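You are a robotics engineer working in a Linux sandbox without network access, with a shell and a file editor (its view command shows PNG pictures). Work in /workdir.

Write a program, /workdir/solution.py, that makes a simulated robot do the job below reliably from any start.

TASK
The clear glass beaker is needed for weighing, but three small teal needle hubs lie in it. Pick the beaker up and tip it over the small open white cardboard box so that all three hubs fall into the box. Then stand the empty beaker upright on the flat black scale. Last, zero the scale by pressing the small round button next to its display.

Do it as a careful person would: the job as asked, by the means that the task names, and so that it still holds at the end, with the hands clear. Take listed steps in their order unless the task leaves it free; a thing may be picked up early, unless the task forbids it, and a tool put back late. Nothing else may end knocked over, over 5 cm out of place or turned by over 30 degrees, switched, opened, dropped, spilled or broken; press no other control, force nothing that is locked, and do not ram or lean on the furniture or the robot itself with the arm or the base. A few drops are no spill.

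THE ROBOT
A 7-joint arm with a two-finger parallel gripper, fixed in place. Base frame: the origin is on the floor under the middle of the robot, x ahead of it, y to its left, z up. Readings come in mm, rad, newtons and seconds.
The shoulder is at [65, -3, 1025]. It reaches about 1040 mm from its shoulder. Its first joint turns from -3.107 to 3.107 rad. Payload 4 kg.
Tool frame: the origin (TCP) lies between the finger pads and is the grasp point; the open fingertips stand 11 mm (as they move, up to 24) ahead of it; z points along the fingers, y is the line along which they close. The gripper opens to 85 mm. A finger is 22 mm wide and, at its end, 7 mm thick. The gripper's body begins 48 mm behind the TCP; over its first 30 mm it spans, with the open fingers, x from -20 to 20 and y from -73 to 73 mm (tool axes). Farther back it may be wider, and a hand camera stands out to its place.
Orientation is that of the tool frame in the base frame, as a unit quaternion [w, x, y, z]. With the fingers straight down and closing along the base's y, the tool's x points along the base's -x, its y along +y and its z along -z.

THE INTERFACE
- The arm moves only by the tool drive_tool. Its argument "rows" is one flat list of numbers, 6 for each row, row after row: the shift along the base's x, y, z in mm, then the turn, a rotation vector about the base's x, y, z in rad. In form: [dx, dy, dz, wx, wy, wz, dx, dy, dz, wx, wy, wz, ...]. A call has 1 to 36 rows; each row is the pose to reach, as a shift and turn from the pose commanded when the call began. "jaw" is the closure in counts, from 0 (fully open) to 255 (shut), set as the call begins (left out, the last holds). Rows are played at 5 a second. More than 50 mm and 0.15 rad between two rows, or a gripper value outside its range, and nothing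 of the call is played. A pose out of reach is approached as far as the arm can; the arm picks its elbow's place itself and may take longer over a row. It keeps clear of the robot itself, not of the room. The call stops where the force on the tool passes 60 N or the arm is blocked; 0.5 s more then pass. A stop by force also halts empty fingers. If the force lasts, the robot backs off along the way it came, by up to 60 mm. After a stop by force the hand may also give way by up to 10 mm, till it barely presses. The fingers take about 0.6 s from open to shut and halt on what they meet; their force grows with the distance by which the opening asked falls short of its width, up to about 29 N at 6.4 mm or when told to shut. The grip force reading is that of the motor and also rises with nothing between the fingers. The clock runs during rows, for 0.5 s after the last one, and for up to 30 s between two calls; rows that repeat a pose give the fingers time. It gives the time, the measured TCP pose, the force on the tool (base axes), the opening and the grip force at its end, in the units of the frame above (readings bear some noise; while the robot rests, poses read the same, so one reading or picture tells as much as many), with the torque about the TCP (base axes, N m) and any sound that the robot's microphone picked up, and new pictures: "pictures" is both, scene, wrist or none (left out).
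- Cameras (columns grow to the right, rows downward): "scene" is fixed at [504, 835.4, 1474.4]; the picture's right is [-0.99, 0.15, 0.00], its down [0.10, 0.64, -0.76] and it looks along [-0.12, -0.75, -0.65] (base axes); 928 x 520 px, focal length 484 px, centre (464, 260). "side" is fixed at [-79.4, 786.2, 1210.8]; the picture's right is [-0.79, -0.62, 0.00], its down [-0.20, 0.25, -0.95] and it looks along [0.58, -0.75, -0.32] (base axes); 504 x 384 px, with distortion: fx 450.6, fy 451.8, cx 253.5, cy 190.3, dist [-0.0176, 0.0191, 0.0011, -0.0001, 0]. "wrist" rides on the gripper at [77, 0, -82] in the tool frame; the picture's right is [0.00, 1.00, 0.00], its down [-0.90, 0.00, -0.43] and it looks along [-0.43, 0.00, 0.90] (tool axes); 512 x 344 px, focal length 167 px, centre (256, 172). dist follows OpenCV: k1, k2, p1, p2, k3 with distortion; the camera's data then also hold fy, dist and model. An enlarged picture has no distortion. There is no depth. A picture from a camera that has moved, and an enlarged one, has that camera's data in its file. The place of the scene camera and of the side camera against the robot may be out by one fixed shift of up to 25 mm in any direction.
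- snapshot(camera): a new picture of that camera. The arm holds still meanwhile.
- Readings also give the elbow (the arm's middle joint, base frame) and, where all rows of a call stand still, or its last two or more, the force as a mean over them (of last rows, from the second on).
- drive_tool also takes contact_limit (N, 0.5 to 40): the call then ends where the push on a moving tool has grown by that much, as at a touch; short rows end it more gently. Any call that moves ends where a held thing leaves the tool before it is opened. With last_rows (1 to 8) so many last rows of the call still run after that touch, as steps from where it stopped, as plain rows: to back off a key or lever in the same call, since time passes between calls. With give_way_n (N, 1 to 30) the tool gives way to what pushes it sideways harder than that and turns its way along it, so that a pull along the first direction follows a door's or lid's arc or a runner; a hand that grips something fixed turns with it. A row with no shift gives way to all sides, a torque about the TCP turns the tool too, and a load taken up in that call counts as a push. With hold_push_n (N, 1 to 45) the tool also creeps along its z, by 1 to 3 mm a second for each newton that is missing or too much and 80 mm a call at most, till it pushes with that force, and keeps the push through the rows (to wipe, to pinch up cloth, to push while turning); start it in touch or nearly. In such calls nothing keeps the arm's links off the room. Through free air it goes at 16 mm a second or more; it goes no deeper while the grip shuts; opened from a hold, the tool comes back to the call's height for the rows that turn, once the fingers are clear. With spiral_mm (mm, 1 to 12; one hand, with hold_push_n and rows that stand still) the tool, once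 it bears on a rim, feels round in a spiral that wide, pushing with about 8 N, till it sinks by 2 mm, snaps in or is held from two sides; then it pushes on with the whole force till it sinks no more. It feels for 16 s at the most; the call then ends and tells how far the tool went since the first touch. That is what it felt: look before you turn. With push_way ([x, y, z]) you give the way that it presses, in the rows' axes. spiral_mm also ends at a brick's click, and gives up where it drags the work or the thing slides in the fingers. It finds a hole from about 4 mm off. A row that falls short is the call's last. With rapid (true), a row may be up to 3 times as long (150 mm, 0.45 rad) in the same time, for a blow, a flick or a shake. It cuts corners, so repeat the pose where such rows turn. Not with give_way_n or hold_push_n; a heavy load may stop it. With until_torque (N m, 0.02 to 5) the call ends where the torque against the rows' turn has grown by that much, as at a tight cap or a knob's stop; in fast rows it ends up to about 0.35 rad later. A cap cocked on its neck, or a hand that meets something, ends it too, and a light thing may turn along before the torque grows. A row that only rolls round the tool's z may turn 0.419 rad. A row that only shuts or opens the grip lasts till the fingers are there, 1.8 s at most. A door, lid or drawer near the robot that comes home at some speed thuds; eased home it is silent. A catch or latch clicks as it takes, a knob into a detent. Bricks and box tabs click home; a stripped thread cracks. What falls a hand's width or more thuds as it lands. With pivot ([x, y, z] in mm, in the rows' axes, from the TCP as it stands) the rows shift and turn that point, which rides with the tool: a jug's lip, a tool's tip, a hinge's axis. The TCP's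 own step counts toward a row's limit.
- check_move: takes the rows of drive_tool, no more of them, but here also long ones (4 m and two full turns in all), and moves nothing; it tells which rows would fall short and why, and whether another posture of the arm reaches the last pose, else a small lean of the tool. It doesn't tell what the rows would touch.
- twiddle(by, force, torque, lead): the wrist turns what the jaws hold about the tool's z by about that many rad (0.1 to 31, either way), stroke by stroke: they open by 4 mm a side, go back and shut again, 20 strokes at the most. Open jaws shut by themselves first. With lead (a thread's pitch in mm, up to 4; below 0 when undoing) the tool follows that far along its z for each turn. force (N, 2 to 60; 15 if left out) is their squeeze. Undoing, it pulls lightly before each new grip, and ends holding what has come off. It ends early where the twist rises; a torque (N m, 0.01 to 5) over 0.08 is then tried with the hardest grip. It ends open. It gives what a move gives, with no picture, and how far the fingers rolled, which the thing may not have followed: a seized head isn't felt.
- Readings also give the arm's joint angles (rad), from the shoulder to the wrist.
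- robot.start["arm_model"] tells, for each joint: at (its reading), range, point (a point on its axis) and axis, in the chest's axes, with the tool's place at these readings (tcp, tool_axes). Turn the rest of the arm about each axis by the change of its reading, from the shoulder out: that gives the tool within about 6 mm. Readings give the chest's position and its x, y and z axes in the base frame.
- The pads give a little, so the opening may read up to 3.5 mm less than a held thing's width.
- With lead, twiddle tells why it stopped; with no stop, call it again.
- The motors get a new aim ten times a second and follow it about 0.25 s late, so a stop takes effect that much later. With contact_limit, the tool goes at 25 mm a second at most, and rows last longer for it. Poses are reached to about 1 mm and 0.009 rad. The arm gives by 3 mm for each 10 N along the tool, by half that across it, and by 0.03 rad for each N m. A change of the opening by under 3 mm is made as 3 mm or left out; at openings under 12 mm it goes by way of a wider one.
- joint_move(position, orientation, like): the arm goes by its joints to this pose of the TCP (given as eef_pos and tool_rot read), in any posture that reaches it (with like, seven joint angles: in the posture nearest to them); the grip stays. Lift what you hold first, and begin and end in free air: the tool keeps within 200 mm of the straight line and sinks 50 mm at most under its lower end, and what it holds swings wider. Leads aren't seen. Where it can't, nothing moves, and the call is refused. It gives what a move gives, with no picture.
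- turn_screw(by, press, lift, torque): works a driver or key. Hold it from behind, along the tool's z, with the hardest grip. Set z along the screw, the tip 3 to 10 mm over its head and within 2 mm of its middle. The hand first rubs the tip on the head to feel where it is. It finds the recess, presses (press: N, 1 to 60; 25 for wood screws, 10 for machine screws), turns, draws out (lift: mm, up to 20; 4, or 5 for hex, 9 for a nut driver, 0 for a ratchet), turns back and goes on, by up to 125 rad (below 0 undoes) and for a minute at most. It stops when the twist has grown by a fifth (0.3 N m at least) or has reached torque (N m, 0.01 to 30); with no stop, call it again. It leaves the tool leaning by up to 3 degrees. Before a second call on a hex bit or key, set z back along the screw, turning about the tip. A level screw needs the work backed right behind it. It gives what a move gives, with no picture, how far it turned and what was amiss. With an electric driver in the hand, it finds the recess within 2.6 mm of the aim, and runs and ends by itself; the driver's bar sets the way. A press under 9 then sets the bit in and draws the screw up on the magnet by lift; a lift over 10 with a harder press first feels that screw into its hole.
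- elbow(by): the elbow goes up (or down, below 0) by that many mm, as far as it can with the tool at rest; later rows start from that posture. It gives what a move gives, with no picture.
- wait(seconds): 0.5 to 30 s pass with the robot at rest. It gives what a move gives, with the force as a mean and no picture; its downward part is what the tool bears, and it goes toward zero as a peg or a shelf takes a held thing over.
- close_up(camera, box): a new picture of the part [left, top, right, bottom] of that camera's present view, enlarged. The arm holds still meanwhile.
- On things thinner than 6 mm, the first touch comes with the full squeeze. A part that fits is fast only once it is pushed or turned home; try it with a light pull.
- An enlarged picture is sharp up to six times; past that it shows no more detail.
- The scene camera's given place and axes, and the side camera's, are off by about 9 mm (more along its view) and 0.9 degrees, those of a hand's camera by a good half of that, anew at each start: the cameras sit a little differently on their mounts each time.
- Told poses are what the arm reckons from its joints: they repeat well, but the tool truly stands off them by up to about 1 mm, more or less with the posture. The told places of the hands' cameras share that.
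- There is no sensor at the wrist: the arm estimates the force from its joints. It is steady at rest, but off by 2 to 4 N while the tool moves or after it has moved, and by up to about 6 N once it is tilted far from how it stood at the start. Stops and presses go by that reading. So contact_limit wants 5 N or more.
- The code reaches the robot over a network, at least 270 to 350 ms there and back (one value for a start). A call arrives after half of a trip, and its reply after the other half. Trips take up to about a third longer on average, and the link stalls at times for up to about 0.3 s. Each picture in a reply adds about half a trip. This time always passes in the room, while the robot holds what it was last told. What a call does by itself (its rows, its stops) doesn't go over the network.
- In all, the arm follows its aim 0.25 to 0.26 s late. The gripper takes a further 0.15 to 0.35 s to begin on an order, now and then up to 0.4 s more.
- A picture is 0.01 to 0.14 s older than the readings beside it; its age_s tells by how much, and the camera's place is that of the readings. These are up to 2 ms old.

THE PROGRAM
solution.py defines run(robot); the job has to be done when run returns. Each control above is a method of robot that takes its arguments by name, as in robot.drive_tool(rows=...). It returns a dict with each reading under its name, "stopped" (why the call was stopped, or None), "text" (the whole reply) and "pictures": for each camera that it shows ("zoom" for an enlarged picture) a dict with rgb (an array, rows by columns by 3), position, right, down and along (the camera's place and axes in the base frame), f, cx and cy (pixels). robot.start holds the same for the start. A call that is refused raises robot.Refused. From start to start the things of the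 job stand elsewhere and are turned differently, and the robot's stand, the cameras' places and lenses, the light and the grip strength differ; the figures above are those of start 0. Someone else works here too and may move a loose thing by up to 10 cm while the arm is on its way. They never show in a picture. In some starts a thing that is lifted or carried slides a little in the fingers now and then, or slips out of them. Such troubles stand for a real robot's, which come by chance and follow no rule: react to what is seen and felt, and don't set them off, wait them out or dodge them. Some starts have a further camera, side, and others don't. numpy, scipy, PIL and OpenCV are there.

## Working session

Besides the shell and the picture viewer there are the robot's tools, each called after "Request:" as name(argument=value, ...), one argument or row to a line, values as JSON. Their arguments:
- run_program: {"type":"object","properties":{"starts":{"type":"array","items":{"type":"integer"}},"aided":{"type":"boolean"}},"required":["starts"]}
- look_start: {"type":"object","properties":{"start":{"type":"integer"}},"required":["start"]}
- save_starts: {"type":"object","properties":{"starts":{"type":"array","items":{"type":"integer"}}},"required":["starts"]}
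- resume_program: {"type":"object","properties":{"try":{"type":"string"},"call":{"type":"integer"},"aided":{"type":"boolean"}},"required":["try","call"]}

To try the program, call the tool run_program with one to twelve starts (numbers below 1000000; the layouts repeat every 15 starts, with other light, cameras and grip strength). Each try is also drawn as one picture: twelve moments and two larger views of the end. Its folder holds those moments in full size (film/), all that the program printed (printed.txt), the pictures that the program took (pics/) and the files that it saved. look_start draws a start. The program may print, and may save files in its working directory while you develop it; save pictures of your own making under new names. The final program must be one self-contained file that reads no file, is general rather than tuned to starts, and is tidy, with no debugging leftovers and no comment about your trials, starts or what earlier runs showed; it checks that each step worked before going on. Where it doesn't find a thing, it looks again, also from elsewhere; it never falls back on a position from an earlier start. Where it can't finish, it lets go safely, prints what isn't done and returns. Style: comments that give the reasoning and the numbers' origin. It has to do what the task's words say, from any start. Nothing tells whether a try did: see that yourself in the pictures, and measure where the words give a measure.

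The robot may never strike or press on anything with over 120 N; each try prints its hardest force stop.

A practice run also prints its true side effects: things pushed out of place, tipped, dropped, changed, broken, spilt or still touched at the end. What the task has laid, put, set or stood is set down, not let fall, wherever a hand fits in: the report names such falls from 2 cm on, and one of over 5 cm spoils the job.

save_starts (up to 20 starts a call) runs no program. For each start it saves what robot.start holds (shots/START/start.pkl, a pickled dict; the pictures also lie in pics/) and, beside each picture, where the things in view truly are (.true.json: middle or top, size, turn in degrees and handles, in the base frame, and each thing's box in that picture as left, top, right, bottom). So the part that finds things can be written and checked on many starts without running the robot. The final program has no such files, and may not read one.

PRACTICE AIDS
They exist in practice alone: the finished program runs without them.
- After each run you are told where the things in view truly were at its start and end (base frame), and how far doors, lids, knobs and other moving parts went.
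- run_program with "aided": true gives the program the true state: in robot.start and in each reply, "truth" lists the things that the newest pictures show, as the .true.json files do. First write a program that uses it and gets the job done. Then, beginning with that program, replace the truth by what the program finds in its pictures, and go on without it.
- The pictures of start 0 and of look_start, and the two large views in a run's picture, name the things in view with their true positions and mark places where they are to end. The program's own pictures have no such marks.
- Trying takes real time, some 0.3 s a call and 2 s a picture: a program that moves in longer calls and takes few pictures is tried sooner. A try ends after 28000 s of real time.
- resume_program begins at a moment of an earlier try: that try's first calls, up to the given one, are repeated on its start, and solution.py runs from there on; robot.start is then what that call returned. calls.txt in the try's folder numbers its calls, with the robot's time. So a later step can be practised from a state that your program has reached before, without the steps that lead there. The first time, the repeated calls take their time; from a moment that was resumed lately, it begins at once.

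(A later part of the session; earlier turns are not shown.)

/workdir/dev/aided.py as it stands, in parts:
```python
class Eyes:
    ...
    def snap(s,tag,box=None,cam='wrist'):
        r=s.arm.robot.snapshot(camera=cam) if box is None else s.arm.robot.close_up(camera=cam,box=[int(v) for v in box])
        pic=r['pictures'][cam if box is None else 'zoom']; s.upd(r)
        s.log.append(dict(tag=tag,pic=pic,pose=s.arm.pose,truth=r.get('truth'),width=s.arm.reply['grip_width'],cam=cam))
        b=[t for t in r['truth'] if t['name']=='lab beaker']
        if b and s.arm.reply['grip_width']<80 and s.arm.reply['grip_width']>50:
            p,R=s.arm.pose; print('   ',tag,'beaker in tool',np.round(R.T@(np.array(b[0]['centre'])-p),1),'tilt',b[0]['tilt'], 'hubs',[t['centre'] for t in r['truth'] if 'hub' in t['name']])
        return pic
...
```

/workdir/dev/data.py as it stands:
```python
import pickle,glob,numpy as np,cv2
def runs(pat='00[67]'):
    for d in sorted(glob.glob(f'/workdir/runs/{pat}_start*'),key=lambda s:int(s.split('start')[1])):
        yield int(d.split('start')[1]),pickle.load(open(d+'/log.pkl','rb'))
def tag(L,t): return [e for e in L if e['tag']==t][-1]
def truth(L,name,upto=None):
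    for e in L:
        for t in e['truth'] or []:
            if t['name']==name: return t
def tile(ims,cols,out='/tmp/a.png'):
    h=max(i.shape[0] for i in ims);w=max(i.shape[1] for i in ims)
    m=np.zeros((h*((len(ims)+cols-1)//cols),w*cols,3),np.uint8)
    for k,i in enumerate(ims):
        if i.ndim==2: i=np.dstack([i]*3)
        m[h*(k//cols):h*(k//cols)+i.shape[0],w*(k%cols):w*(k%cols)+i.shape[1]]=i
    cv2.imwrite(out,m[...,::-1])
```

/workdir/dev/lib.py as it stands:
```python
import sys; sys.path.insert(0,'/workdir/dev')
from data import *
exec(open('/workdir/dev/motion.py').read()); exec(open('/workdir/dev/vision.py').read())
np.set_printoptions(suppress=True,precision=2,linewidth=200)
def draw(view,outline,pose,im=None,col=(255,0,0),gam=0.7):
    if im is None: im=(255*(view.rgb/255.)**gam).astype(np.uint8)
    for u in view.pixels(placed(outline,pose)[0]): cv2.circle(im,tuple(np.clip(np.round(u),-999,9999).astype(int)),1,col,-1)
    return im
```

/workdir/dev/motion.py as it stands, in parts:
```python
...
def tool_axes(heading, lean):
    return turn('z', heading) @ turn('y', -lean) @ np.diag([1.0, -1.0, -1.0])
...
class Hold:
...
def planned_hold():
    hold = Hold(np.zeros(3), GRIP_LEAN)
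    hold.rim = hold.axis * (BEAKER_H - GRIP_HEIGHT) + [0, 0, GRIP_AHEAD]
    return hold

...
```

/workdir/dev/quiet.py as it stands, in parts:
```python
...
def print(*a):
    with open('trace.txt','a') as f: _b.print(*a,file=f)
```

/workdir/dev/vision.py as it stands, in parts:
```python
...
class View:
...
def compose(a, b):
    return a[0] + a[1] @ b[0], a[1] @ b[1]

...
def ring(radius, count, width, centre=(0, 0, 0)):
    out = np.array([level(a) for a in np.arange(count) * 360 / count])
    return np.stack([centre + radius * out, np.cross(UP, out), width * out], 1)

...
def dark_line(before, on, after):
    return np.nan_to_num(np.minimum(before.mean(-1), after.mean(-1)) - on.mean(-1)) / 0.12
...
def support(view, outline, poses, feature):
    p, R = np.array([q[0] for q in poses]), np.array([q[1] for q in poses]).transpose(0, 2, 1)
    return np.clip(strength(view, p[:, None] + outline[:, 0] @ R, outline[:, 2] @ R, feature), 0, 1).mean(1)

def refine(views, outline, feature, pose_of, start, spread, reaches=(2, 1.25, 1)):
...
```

View /tmp/a.png

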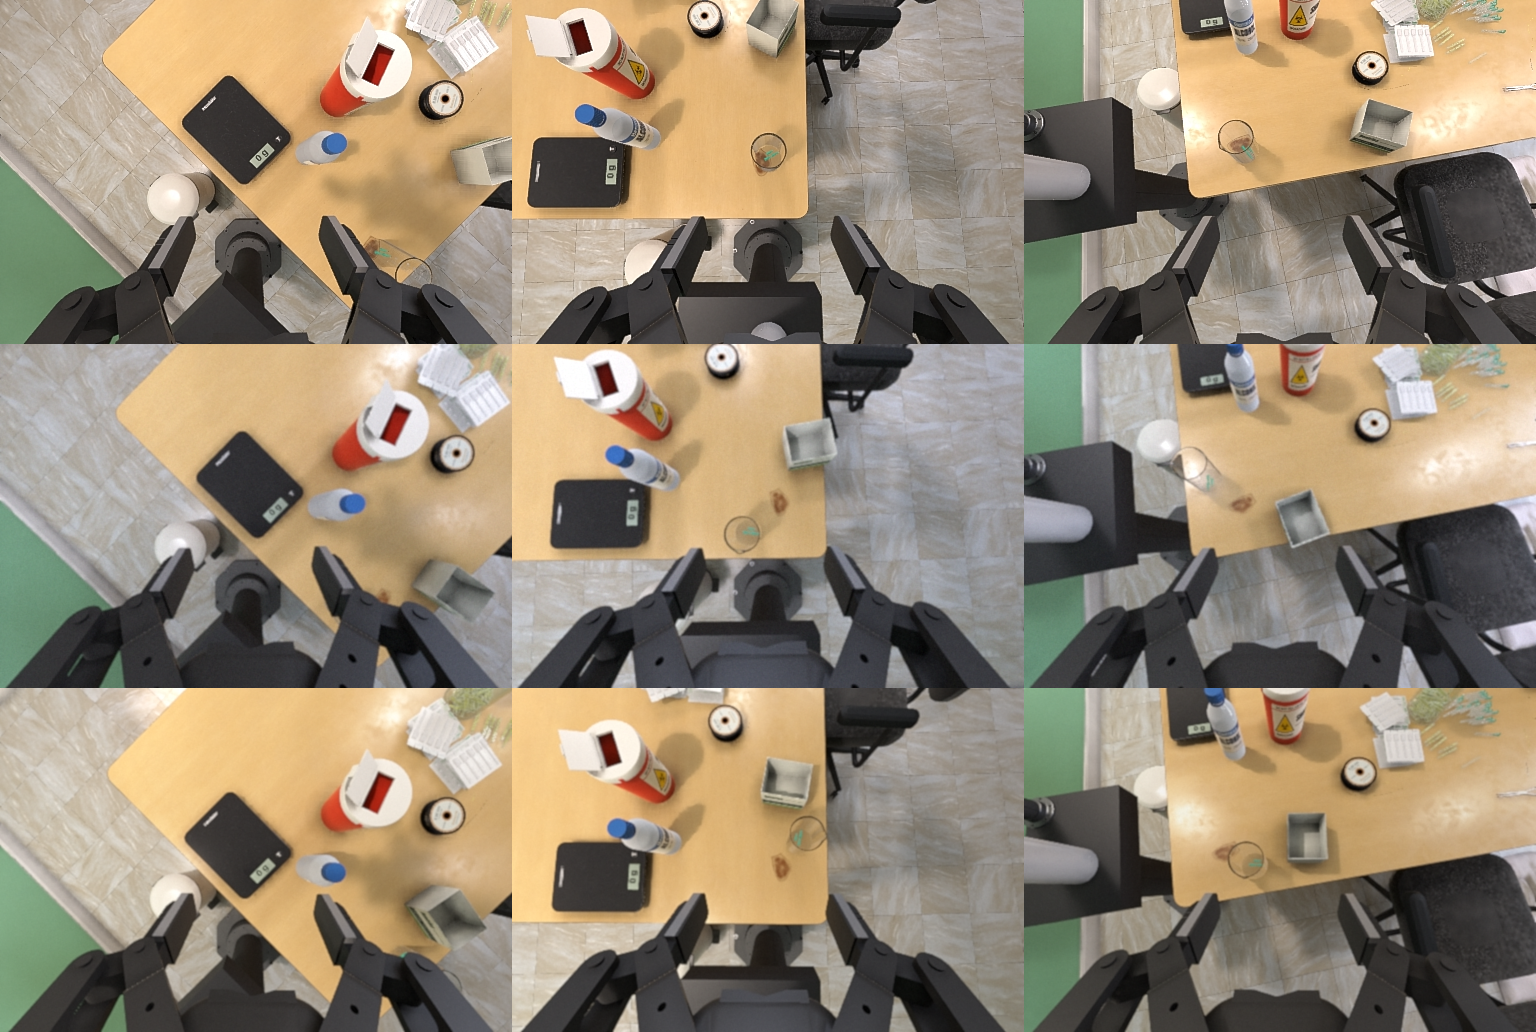

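View /tmp/b.png

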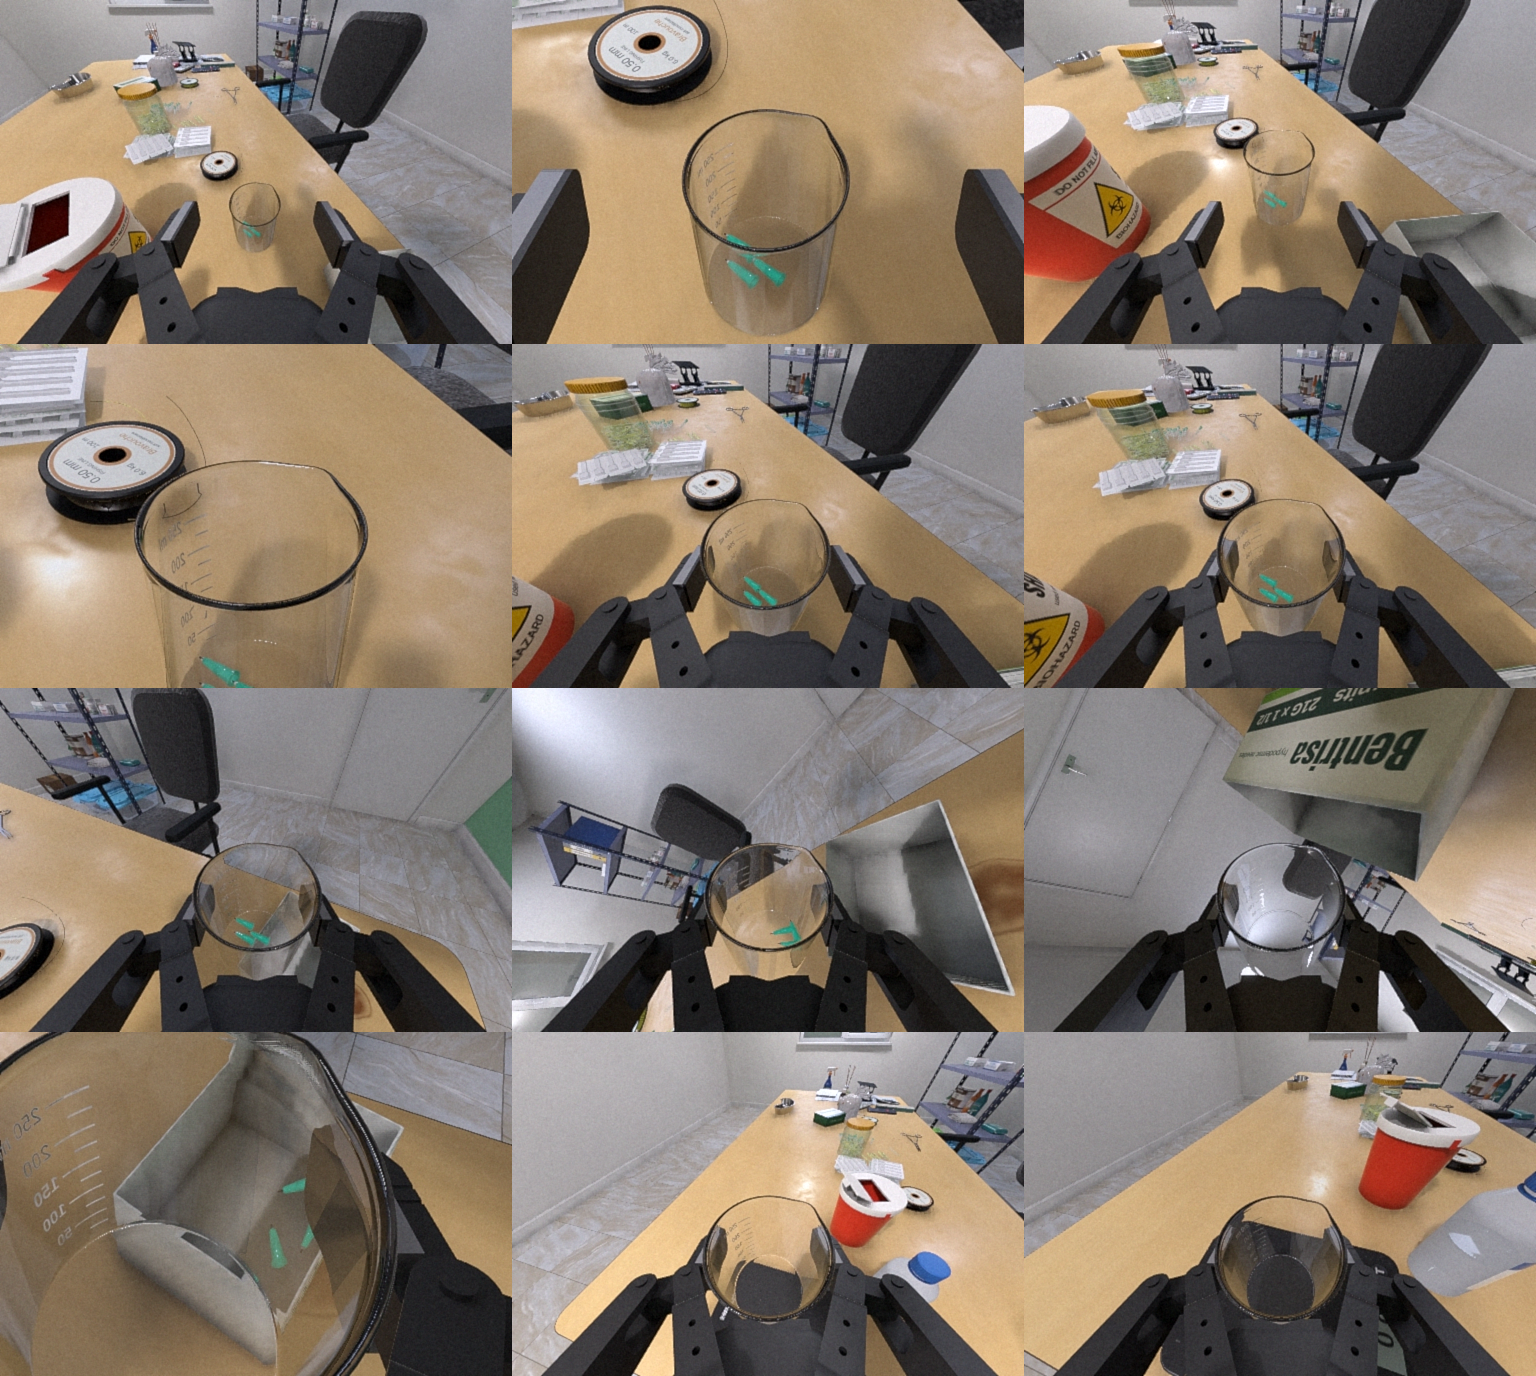

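```bash
cd /workdir; for s in 14 15 20; do echo == $s; grep "beaker in tool" runs/007_start$s/trace.txt runs/007_start$s/printed.txt 2>/dev/null | sed 's/hubs.*//; s/.*txt://' | tr -s ' ' | sed 's/beaker in tool//' | tr '\n' ';'; echo; done; cat > /tmp/v.py <<'E'
exec(open('dev/lib.py').read())
R=dict(runs())
print(tag(R[14],'low')['truth'])
tile([cv2.resize(tag(R[n],'tilt55')['pic']['rgb'],None,fx=.75,fy=.75,interpolation=cv2.INTER_AREA) for n in range(1,17)],4)
E
python3 /tmp/v.py; nproc
```

```text
== 14
 shut  [-16.9 1. 8.2] tilt 0 ; lift  [-17.6 1. 8.9] tilt 0 ; overbox  [-16.5 1. 8.6] tilt 0 ; tilt55  [-15.8 1.4 8.4] tilt 51 ; tilt85  [-16.3 1.2 9.1] tilt 84 ; tilt95  [-17.1 0.6 8.9] tilt 92 ; tilt105  [-17.3 0.7 9.2] tilt 105 ; tilt115  [-17.1 0.3 9.2] tilt 113 ; tilt125  [-17.3 0.1 9.1] tilt 124 ; tilt200  [-17.2 0.5 9. ] tilt 131 ; up  [-22.3 1.2 6.4] tilt 5 ; check  [-21.7 1.5 6.8] tilt 5 ; check_z  [-21.7 1.5 6.8] tilt 5 ; overscale  [-21.9 1.3 6.6] tilt 5 ; low  [-21.8 1.5 6.3] tilt 5 ; down  [-22. 1.5 6.5] tilt 5 ;
== 15
 shut  [-16.6 0.9 8.9] tilt 0 ; lift  [-18. 1.5 8.5] tilt 0 ; overbox  [-17.3 1.2 9. ] tilt 0 ; tilt55  [-16.8 1.1 8.9] tilt 51 ; tilt85  [-16.5 1.2 8.4] tilt 83 ; tilt95  [-17. 0.3 8.5] tilt 92 ; tilt105  [-16.8 0.1 8.8] tilt 105 ; tilt115  [-16.3 0.7 8.9] tilt 113 ; tilt125  [-17. 0.2 9. ] tilt 124 ; tilt200  [-17.1 1.3 8.9] tilt 130 ; up  [-18.2 2.1 8.1] tilt 1 ; check  [-18.2 1.4 8.6] tilt 1 ; check_z  [-18.2 1.4 8.6] tilt 1 ; overscale  [-28.9 1.1 6.6] tilt 6 ; low  [-28.8 2.2 6.4] tilt 6 ; down  [-28.9 1.2 5.9] tilt 6 ;
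== 20
 shut  [-16.6 1.3 9.5] tilt 0 ; lift  [-17.9 1.1 9.5] tilt 0 ; overbox  [-23.6 1.1 9.4] tilt 1 ; tilt55  [-22.8 1.6 9.1] tilt 51 ; tilt85  [-22.7 1.6 8.6] tilt 83 ; tilt95  [-22.3 0.1 9.2] tilt 91 ; tilt105  [-21.9 0.2 8.9] tilt 104 ; tilt115  [-22.2 -0.2 8.9] tilt 112 ; tilt125  [-21.2 0.5 9.6] tilt 123 ; tilt200  [-21.9 0.5 8.9] tilt 129 ; up  [-21.5 1.4 9.4] tilt 6 ; check  [-22. 1.8 9.6] tilt 6 ; check_z  [-22. 1.8 9.6] tilt 6 ; overscale  [-21.1 1.2 9.6] tilt 6 ; low  [-26.9 1.7 9.1] tilt 8 ; down  [-27.6 1.5 9.3] tilt 8 ;
[{'name': 'lab beaker', 'centre': [462.0, 426.0, 837.0], 'size': [75.0, 71.0, 95.0], 'yaw': 152.0, 'tilt': 5, 'foot_top_z': [785.0, 889.0]}, {'name': 'needle box', 'centre': [543.0, -43.0, 779.0], 'size': [105.0, 85.0, 58.0], 'yaw': -102.0, 'tilt': 0, 'foot_top_z': [750.0, 808.0]}, {'name': 'kitchen scale pan', 'top': [465.0, 428.0, 768.0], 'size': [146.0, 140.0], 'yaw': 0.0}, {'name': 'kitchen scale tare button', 'centre': [520.0, 324.0, 769.0], 'handles': [[520.0, 324.0, 771.0]], 'moves': 'slides', 'axis': [0.0, 0.0, -1.0], 'now': -0.0, 'shut_open': [0.0, 2.0]}, {'name': 'kitchen scale', 'centre': [465.0, 410.0, 759.0], 'size': [170.0, 220.0, 18.0], 'yaw': 0.0, 'tilt': 0, 'foot_top_z': [750.0, 768.0]}, {'name': 'alcohol bottle cap', 'centre': [550.0, 250.0, 893.0], 'size': [33.0, 33.0, 16.0], 'yaw': 10.0, 'tilt': 0, 'foot_top_z': [885.0, 901.0]}, {'name': 'alcohol bottle', 'centre': [550.0, 250.0, 824.0], 'size': [60.0, 60.0, 148.0], 'yaw': 10.0, 'tilt': 0, 'foot_top_z': [750.0, 898.0]}, {'name': 'sharps bin flap', 'centre': [686.0, 328.0, 898.0], 'handles': [[679.0, 347.0, 903.0]], 'moves': 'turns', 'axis': [-0.94, -0.34, 0.0], 'pivot': [693.0, 310.0, 886.0], 'now': 150.0, 'shut_open': [0.0, 150.0]}, {'name': 'sharps bin', 'centre': [700.0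, 290.0, 817.0], 'size': [119.0, 113.0, 134.0], 'yaw': 20.0, 'tilt': 0, 'foot_top_z': [750.0, 884.0]}]
2
```

View /tmp/a.png

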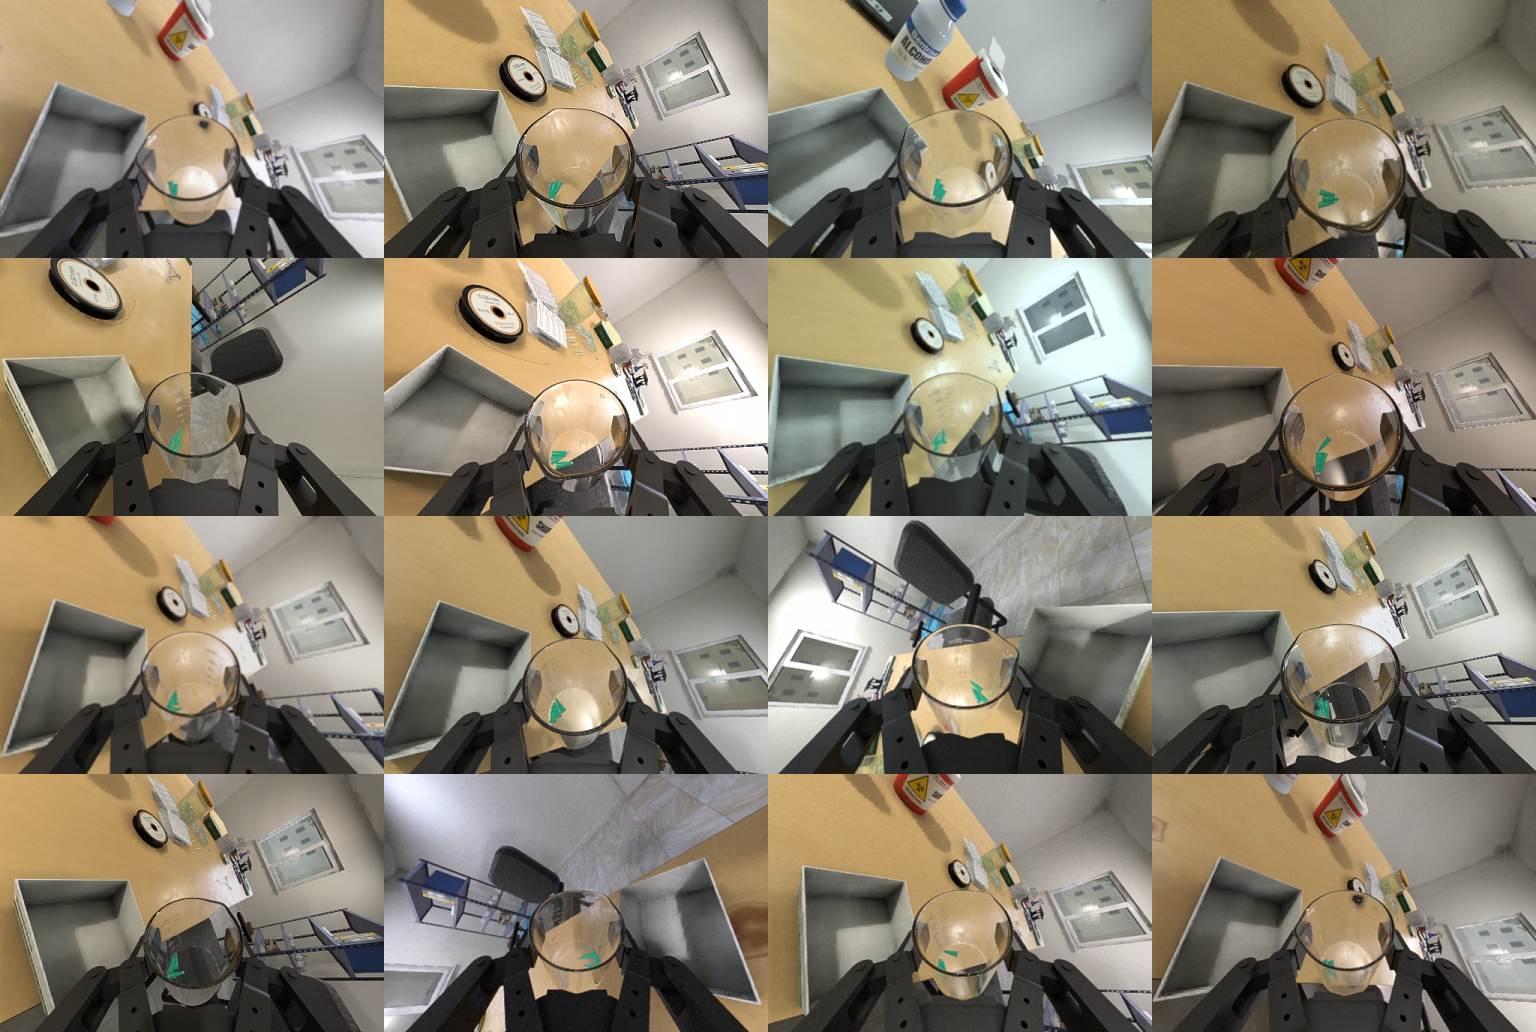

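```bash
cd /workdir; cat > /tmp/h.py <<'E'
exec(open('dev/lib.py').read())
M=pickle.load(open('/tmp/mounts.pkl','rb'))
def any_line(before,on,after):
    return np.maximum(dark_line(before,on,after),0.6*dark_line(-before,-on,-after))
def rim_in_hand(view,q):
    return compose(view.tool,(np.array(q[:3]),tool_axes(0,q[3]).T))
NEAR=ring(34.3,48,2.0)
def fit(view,hold,feature):
    grid=[]
    for lean in hold.lean+np.arange(-15,15.1,3):
        axis=Hold(None,lean).axis
        for up in np.arange(-24,9,1.5):
            for ahead in np.arange(-6,6.1,1.5):
                grid.append([*(axis*(hold.rim@hold.axis+up)+np.cross(axis,[0,1,0])*(hold.rim@np.cross(hold.axis,[0,1,0])+ahead)),lean])
    Rs={l:view.tool[1]@tool_axes(0,l).T for l in set(g[3] for g in grid)}
    s=support(view,NEAR,[(view.tool[0]+view.tool[1]@g[:3],Rs[g[3]]) for g in grid],feature)
    q=refine([view],NEAR,feature,rim_in_hand,grid[s.argmax()],np.array([5,2,5,8]))
    return q,support(view,NEAR,[rim_in_hand(view,q)],feature)[0]
for n,L in runs():
    out=f'{n:2d}'
    for t in ('shut','lift','overbox','tilt55','up','check','overscale','low'):
        e=tag(L,t); v=View(e['pic'],M[n]); t0=time.time()
        q,s=fit(v,planned_hold(),any_line)
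        T=[x for x in e['truth'] if x['name']=='lab beaker'][0]
        h=Hold(q[:3],q[3]); c=v.tool[0]+v.tool[1]@(h.rim-47.5*h.axis)
        tilt=np.degrees(np.arccos((v.tool[1]@h.axis)[2]))
        out+=f' | {s:.2f} {q[3]-70:4.1f} {np.linalg.norm(c-T["centre"]):3.1f} {tilt-T["tilt"]:2.0f}'
    print(out)
print(time.time()-t0)
E
python3 /tmp/h.py
```

```text
 1 | 0.86 -2.1 4.1  2 | 0.86 -2.3 4.4  2 | 0.87 -1.8 3.3  2 | 0.80 -1.8 2.3  0 | 0.86 -3.7 3.9  2 | 0.85 -4.0 4.2  2 | 0.74 -2.8 4.3  1 | 0.67 -1.0 6.1  0
 2 | 0.81 -2.6 2.6  3 | 0.81 -2.6 2.1  3 | 0.87 -2.3 2.3  2 | 0.85 -1.9 2.3  0 | 0.85 -2.2 2.5  2 | 0.89 -2.3 2.4  2 | 0.79 -2.6 1.2  3 | 0.71 -2.6 1.5  3
 3 | 0.81 -2.4 3.0  2 | 0.83 -2.4 3.7  2 | 0.63 -3.2 4.2  2 | 0.70 -3.0 3.3 -1 | 0.64 -3.3 4.0  2 | 0.69 -3.1 3.6  2 | 0.76 -2.7 2.8  3 | 0.66 -4.9 3.1  4
 4 | 0.88 -3.1 5.3  3 | 0.88 -3.1 4.9  3 | 0.82 -2.9 5.0  3 | 0.89 -3.4 5.7 -0 | 0.86 -2.9 5.0  3 | 0.81 -3.5 5.1  4 | 0.78 -6.5 4.7  6 | 0.71 -6.9 5.6  7
 5 | 0.79 -1.8 3.2  2 | 0.81 -1.7 3.1  2 | 0.74 -1.5 2.5  2 | 0.71 -1.8 3.3 -0 | 0.75 -1.5 2.4  1 | 0.81 -1.2 2.2  1 | 0.76 -2.2 3.5  2 | 0.69 -2.3 3.9  2
 6 | 0.87 -3.8 5.1  4 | 0.88 -3.8 5.1  4 | 0.85 -4.0 6.0  4 | 0.84 -2.7 3.5 -0 | 0.88 -4.0 5.3  4 | 0.80 -4.6 5.9  5 | 0.78 -6.3 5.6  6 | 0.78 -5.1 5.8  5
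 7 | 0.70 -3.7 4.4  4 | 0.70 -3.3 4.3  3 | 0.67 -3.0 3.4  3 | 0.71 -1.8 2.3 -0 | 0.69 -2.8 3.8  3 | 0.71 -2.6 3.2  3 | 0.68 -2.9 3.9  3 | 0.68  0.1 2.9  0
 8 | 0.85 -2.4 2.3  3 | 0.85 -2.3 2.0  2 | 0.84 -2.8 1.8  3 | 0.77 -2.8 2.3 -0 | 0.83 -2.7 2.2  3 | 0.85 -3.7 2.4  4 | 0.72 -3.9 1.7  4 | 0.71 -0.8 1.9  1
 9 | 0.76 -2.2 5.2  2 | 0.80 -2.4 4.2  2 | 0.80 -2.8 5.6  3 | 0.91 -2.5 5.0 -0 | 0.80 -2.6 5.5  3 | 0.77 -2.6 5.5  3 | 0.78 -2.8 4.0  3 | 0.75 -3.3 4.6  3
10 | 0.85 -4.0 3.7  4 | 0.85 -3.9 3.2  4 | 0.81 -3.7 3.2  3 | 0.76 -5.7 4.5 -1 | 0.81 -4.7 4.0  4 | 0.84 -4.3 2.8  3 | 0.67 -7.9 4.2  7 | 0.63 -3.8 3.0  3
11 | 0.75 -1.2 3.0  1 | 0.82 -1.2 2.2  1 | 0.60 -1.0 2.5  1 | 0.74 -0.9 3.8  0 | 0.59 -1.6 2.8  1 | 0.64 -2.7 2.7  2 | 0.62 -5.8 4.5  5 | 0.66 -3.7 3.1  3
12 | 0.77 -2.4 2.7  1 | 0.78 -2.6 2.8  2 | 0.79 -2.9 2.3  2 | 0.82 -1.3 2.3 -1 | 0.76 -1.9 2.6  1 | 0.78 -2.3 3.4  1 | 0.71 -1.7 2.2  1 | 0.67 -1.0 2.2 -0
13 | 0.82 -2.7 3.4  3 | 0.84 -2.4 2.0  2 | 0.75 -3.3 3.3  3 | 0.71  0.5 2.1  0 | 0.75 -3.4 3.2  3 | 0.79 -3.5 3.3  3 | 0.71 -3.5 3.0  3 | 0.56 -25.4 9.5 24
14 | 0.80 -2.6 4.0  3 | 0.66 -2.7 3.3  3 | 0.79 -1.6 2.7  1 | 0.65 -2.0 3.2 -0 | 0.71 -6.6 2.9  2 | 0.72 -6.0 3.3  1 | 0.71 -7.2 2.6  2 | 0.47 -3.0 4.1 -2
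15 | 0.86 -2.2 2.8  2 | 0.86 -2.1 2.5  2 | 0.87 -2.3 1.9  2 | 0.75 -2.5 2.4  0 | 0.84 -3.0 3.2  2 | 0.85 -3.1 2.4  2 | 0.53  5.9 3.8 -0 | 0.60 -1.1 3.6 -5
16 | 0.89 -1.2 3.5  1 | 0.90 -1.3 3.1  1 | 0.85 -1.0 3.7  1 | 0.85 -1.3 3.1  0 | 0.86 -0.7 3.4  1 | 0.89 -1.3 3.8  1 | 0.83 -0.5 4.2  1 | 0.55 -21.7 7.9 22
17 | 0.83 -2.4 2.1  2 | 0.84 -2.5 1.8  2 | 0.86 -2.5 2.0  2 | 0.75 -1.2 1.9  0 | 0.84 -2.4 1.7  2 | 0.80 -2.6 2.6  2 | 0.62 -5.8 3.0  6 | 0.62 -4.5 3.4  5
18 | 0.85 -2.5 2.9  2 | 0.85 -2.4 2.4  2 | 0.80 -3.6 3.4  4 | 0.83 -2.6 2.0 -1 | 0.80 -3.6 3.0  2 | 0.90 -2.6 2.8  2 | 0.77 -2.4 2.6  2 | 0.68 -0.8 2.4  1
19 | 0.86 -3.6 6.4  4 | 0.87 -3.6 6.2  3 | 0.78 -4.1 7.0  4 | 0.87 -3.9 6.6 -1 | 0.80 -4.2 6.7  4 | 0.84 -3.6 6.3  4 | 0.84 -3.6 5.9  3 | 0.78 -4.3 5.8  4
20 | 0.75 -1.6 2.0  2 | 0.77 -1.7 2.0  2 | 0.79 -3.2 1.8  2 | 0.71 -3.1 2.4 -0 | 0.79 -6.7 1.6  1 | 0.76 -6.1 1.5  0 | 0.80 -6.0 1.5  0 | 0.79 -6.3 1.2 -2
0.1330721378326416
```

```bash
cd /workdir; cat > /tmp/v.py <<'E'
exec(open('dev/lib.py').read())
R=dict(runs())
ims=[]
for n in (1,4,7,9,13,16):
    for t in ('off','scalehigh_z','button_z','end_z'):
        ims.append(cv2.resize(tag(R[n],t)['pic']['rgb'],None,fx=.75,fy=.75,interpolation=cv2.INTER_AREA))
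tile(ims,4)
E
python3 /tmp/v.py
```

```text
(no output)
```

View /tmp/a.png

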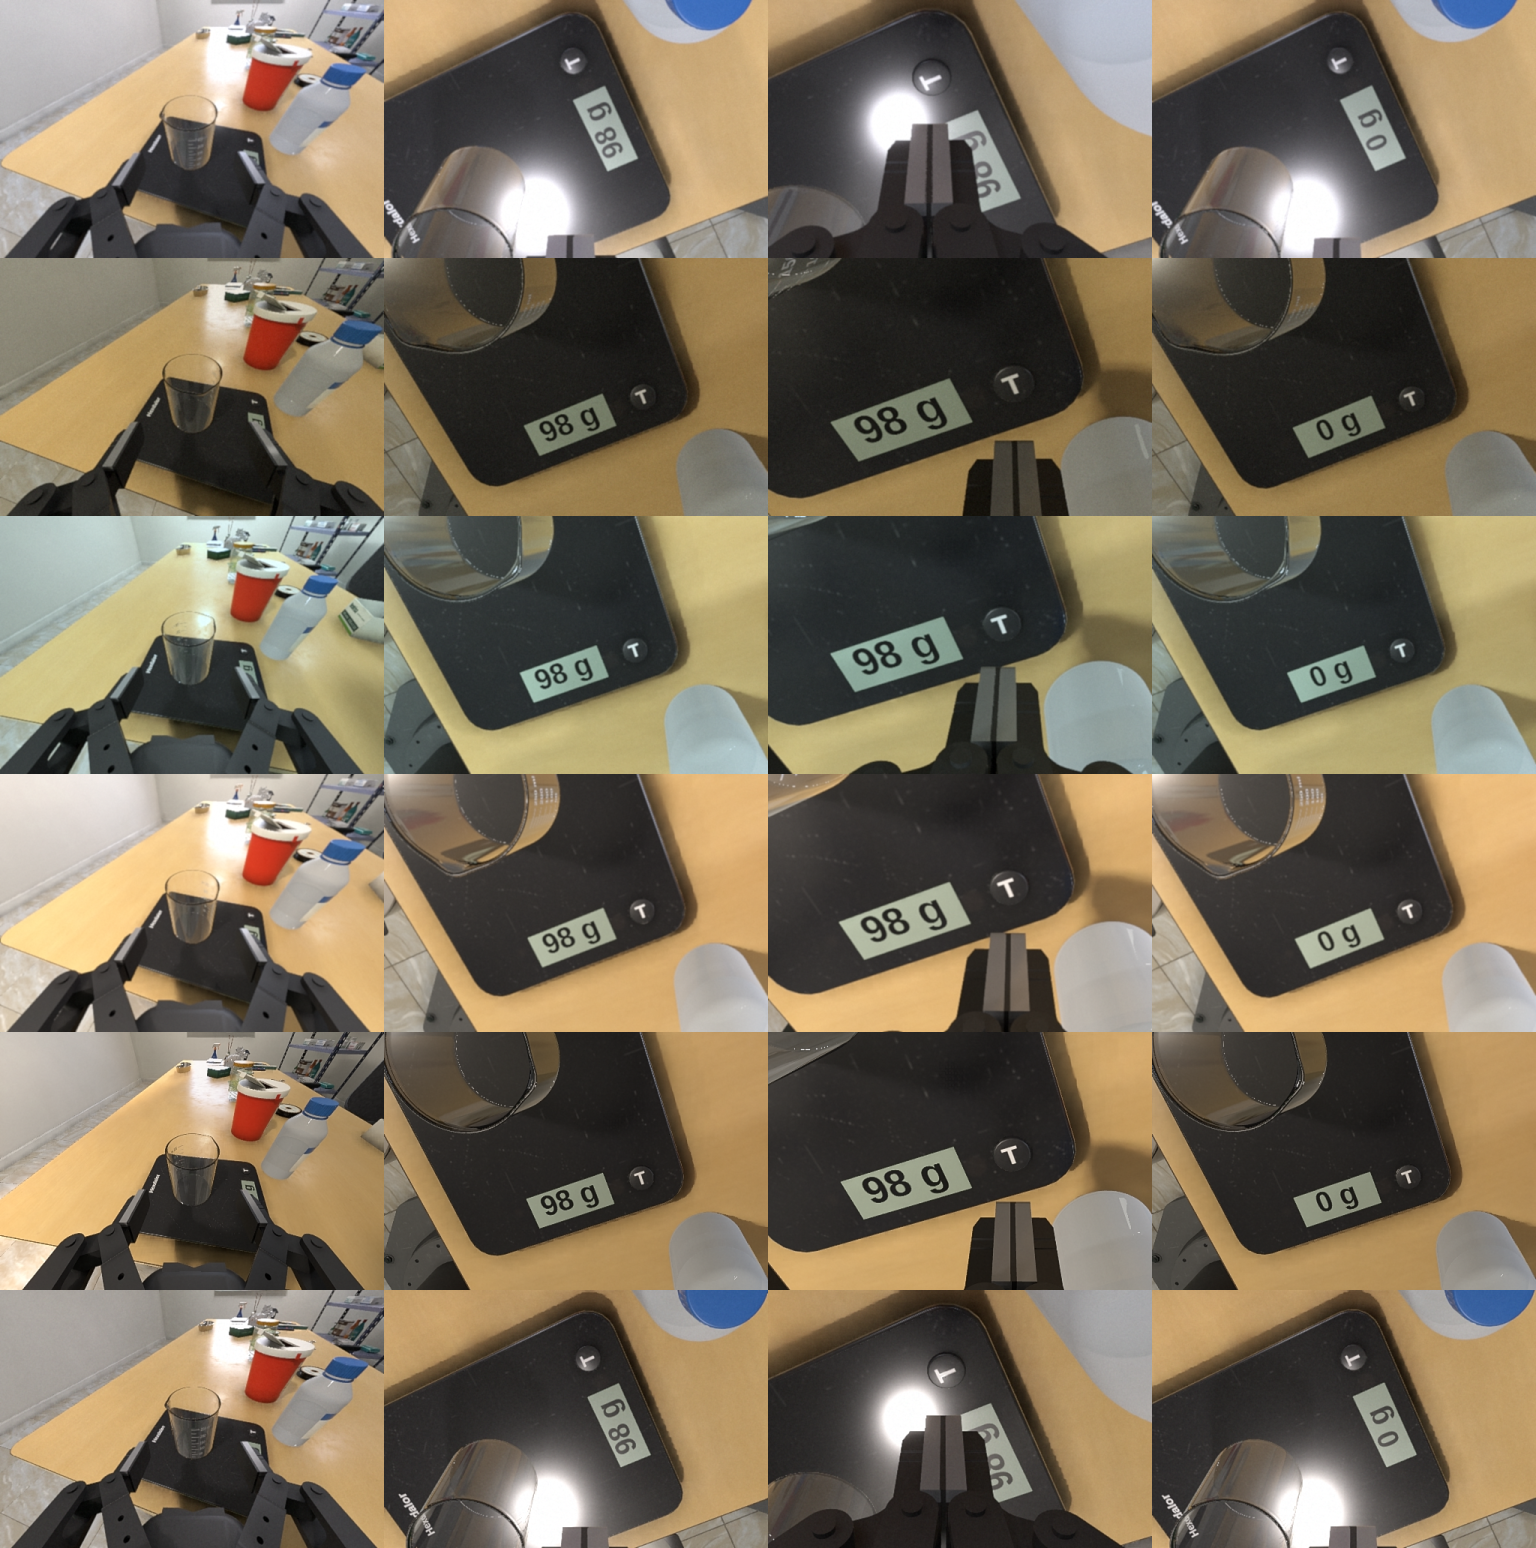

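```bash
cd /workdir; python3 - <<'E'
import pickle,glob,numpy as np
for d in sorted(glob.glob('shots/*/start.pkl'),key=lambda s:int(s.split('/')[1])):
    s=pickle.load(open(d,'rb')); w=s['pictures']['wrist']
    print(d.split('/')[1],w['rgb'].shape[:2],round(w['f'],1),w['cx'],w['cy'],[k for k in w if k not in('rgb','position','right','down','along','f','cx','cy')],s['eef_pos'],s['chest position'])
E
grep -h "^pour\|^approach\|^press\|^touch" runs/007_start1[0-6]/trace.txt runs/007_start1[0-6]/printed.txt 2>/dev/null | cut -c1-100 | head -40; grep -h -B1 "^touch\|^press at" runs/007_start1[0-2]/trace.txt | grep mv| cut -c1-260
```

```text
0 (344, 512) 166.6 256.0 172.0 ['age_s'] [245.5, 285.6, 1194.9] [-0.0, -0.1, 1024.8]
1 (344, 512) 166.6 256.0 172.0 ['age_s'] [160.5, 340.7, 1135.5] [-0.0, -0.0, 1024.7]
2 (344, 512) 166.6 256.0 172.0 ['age_s'] [251.7, 279.5, 1189.3] [-0.1, 0.1, 1024.6]
3 (344, 512) 166.6 256.0 172.0 ['age_s'] [429.6, -164.0, 1111.9] [0.1, -0.1, 1024.7]
4 (344, 512) 166.6 256.0 172.0 ['age_s'] [431.8, -159.8, 1090.2] [-0.1, -0.1, 1024.9]
5 (344, 512) 166.6 256.0 172.0 ['age_s'] [212.8, 310.2, 1151.3] [0.0, 0.1, 1024.6]
6 (344, 512) 166.6 256.0 172.0 ['age_s'] [457.5, -44.1, 1099.7] [0.0, 0.1, 1024.8]
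7 (344, 512) 166.6 256.0 172.0 ['age_s'] [374.3, 39.8, 1130.6] [0.1, 0.0, 1024.8]
8 (344, 512) 166.6 256.0 172.0 ['age_s'] [365.9, 278.6, 1150.5] [0.3, -0.1, 1024.8]
9 (344, 512) 166.6 256.0 172.0 ['age_s'] [185.0, 327.1, 1106.5] [-0.0, 0.0, 1024.8]
10 (344, 512) 166.6 256.0 172.0 ['age_s'] [525.7, 132.2, 1102.0] [-0.1, 0.1, 1024.8]
11 (344, 512) 166.6 256.0 172.0 ['age_s'] [400.6, -236.2, 1164.0] [-0.1, 0.0, 1024.7]
12 (344, 512) 166.6 256.0 172.0 ['age_s'] [407.9, 190.3, 1139.1] [-0.0, 0.0, 1024.8]
13 (344, 512) 166.6 256.0 172.0 ['age_s'] [427.4, -20.8, 1135.7] [-0.0, -0.0, 1024.7]
14 (344, 512) 166.6 256.0 172.0 ['age_s'] [378.7, 260.7, 1168.8] [-0.0, 0.1, 1024.8]
15 (344, 512) 166.6 256.0 172.0 ['age_s'] [328.3, -183.0, 1188.3] [0.0, 0.0, 1025.0]
16 (344, 512) 166.6 256.0 172.0 ['age_s'] [450.3, -91.8, 1100.1] [0.2, 0.1, 1024.7]
17 (344, 512) 166.6 256.0 172.0 ['age_s'] [207.4, 314.3, 1098.6] [-0.2, -0.2, 1024.8]
18 (344, 512) 166.6 256.0 172.0 ['age_s'] [362.9, 99.2, 1153.2] [-0.1, -0.1, 1024.9]
19 (344, 512) 166.6 256.0 172.0 ['age_s'] [390.5, 242.8, 1154.5] [-0.0, -0.3, 1024.9]
approach [37.3  61.54 43.35  0.31]
pour 59.115876051864575 -1 45 0.74 19 2.6
approach [38.5  24.73 43.96  0.29]
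touch at [ 0.50707963 -0.11389058 -0.58404029]
press (np.float64(10.294006127349183), np.float64(69.11261057252221))
press at [ 0.1  0.5 21.7] True
approach [ 37.   -36.68  26.78   0.25]
pour -44.10730061981383 1 53 0.43 22 1.2
approach [37.9   8.03 45.64  0.28]
touch at [0.36098059 0.06237405 0.31595971]
press (np.float64(10.317610909751306), np.float64(70.78023448348716))
press at [-0.1  0.1 21.9] True
approach [37.9  27.86 43.35  0.31]
pour 31.367241267132272 -1 47 0.66 23 1.1
approach [37.9   8.03 45.64  0.28]
touch at [0.36098059 0.36237405 0.61595971]
press (np.float64(10.317610909751306), np.float64(70.78023448348716))
press at [ 0.3 -0.2 22.2] True
approach [37.9  31.93 43.35  0.31]
pour 31.049657186622614 -1 53 0.86 20 1.0
approach [37.9   8.03 45.64  0.28]
touch at [0.26098059 0.36237405 0.91595971]
press (np.float64(10.317610909751306), np.float64(70.78023448348716))
press at [ 0.4  0.1 21.5] True
approach [ 37.6  -17.86  25.21   0.29]
pour -65.08745408895805 1 32 0.62 15 1.3
approach [38.2  16.58 44.86  0.27]
touch at [0.70122969 0.33633991 6.21595971]
press (np.float64(9.288821812555515), np.float64(-24.841131759634386))
press at [ 0.6  0.3 22.3] True
approach [37.3  47.42 43.35  0.29]
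pour 51.80027947899568 -1 53 0.74 22 1.2
approach [38.2  16.58 44.86  0.27]
touch at [ 0.70122969 -0.16366009 13.51595971]
press (np.float64(9.288821812555515), np.float64(-24.841131759634386))
press at [ 0.1  0.4 22.4] True
approach [37.3  67.77 43.35  0.27]
pour 64.8118271064418 -1 45 0.53 23 1.6
approach [38.2  16.58 44.86  0.27]
touch at [0.00122969 0.63633991 0.41595971]
  mv [463. 477. 827.] [7.434e+00 4.000e-03] [1.395, 1.011, 0.278, 2.061, -0.771, -0.991, -0.113] [-1.7, 1.2, 0.4] 69.1 95.2 stopped in row 14: the force on the tool changed by as much as was asked; the commanded pose now lies on the row's line, as far along as
  mv [520. 374. 787.] [5.723e+00 1.000e-03] [0.668, 0.92, -0.024, 1.253, 0.024, 0.97, 0.508] [-0.9, 1.3, 2.3] 0.0 118.6 stopped in row 11: the force on the tool changed by as much as was asked; the commanded pose now lies on the row's line, as far along as the
  mv [463. 378. 827.] [8.324e+00 2.000e-03] [1.134, 1.004, -0.14, 2.135, -1.087, -1.323, 0.065] [-1.8, 0.6, 0.3] 71.6 89.5 stopped in row 13: the force on the tool changed by as much as was asked; the commanded pose now lies on the row's line, as far along as 
  mv [520. 274. 787.] [5.902e+00 3.000e-03] [0.518, 0.808, -0.03, 1.508, 0.03, 0.822, 0.679] [-0.9, 0.3, 2.3] 0.0 113.5 stopped in row 11: the force on the tool changed by as much as was asked; the commanded pose now lies on the row's line, as far along as the
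  mv [463. 378. 827.] [8.631e+00 3.000e-03] [1.248, 0.99, 0.014, 2.138, -1.101, -1.204, 0.009] [-2.1, 0.2, 3.0] 68.0 94.9 stopped in row 13: the force on the tool changed by as much as was asked; the commanded pose now lies on the row's line, as far along as t
  mv [520. 274. 787.] [6.21e+00 3.00e-03] [0.518, 0.808, -0.026, 1.506, 0.024, 0.826, 0.682] [-0.8, -1.4, 4.2] 0.0 119.3 stopped in row 11: the force on the tool changed by as much as was asked; the commanded pose now lies on the row's line, as far along as th
```

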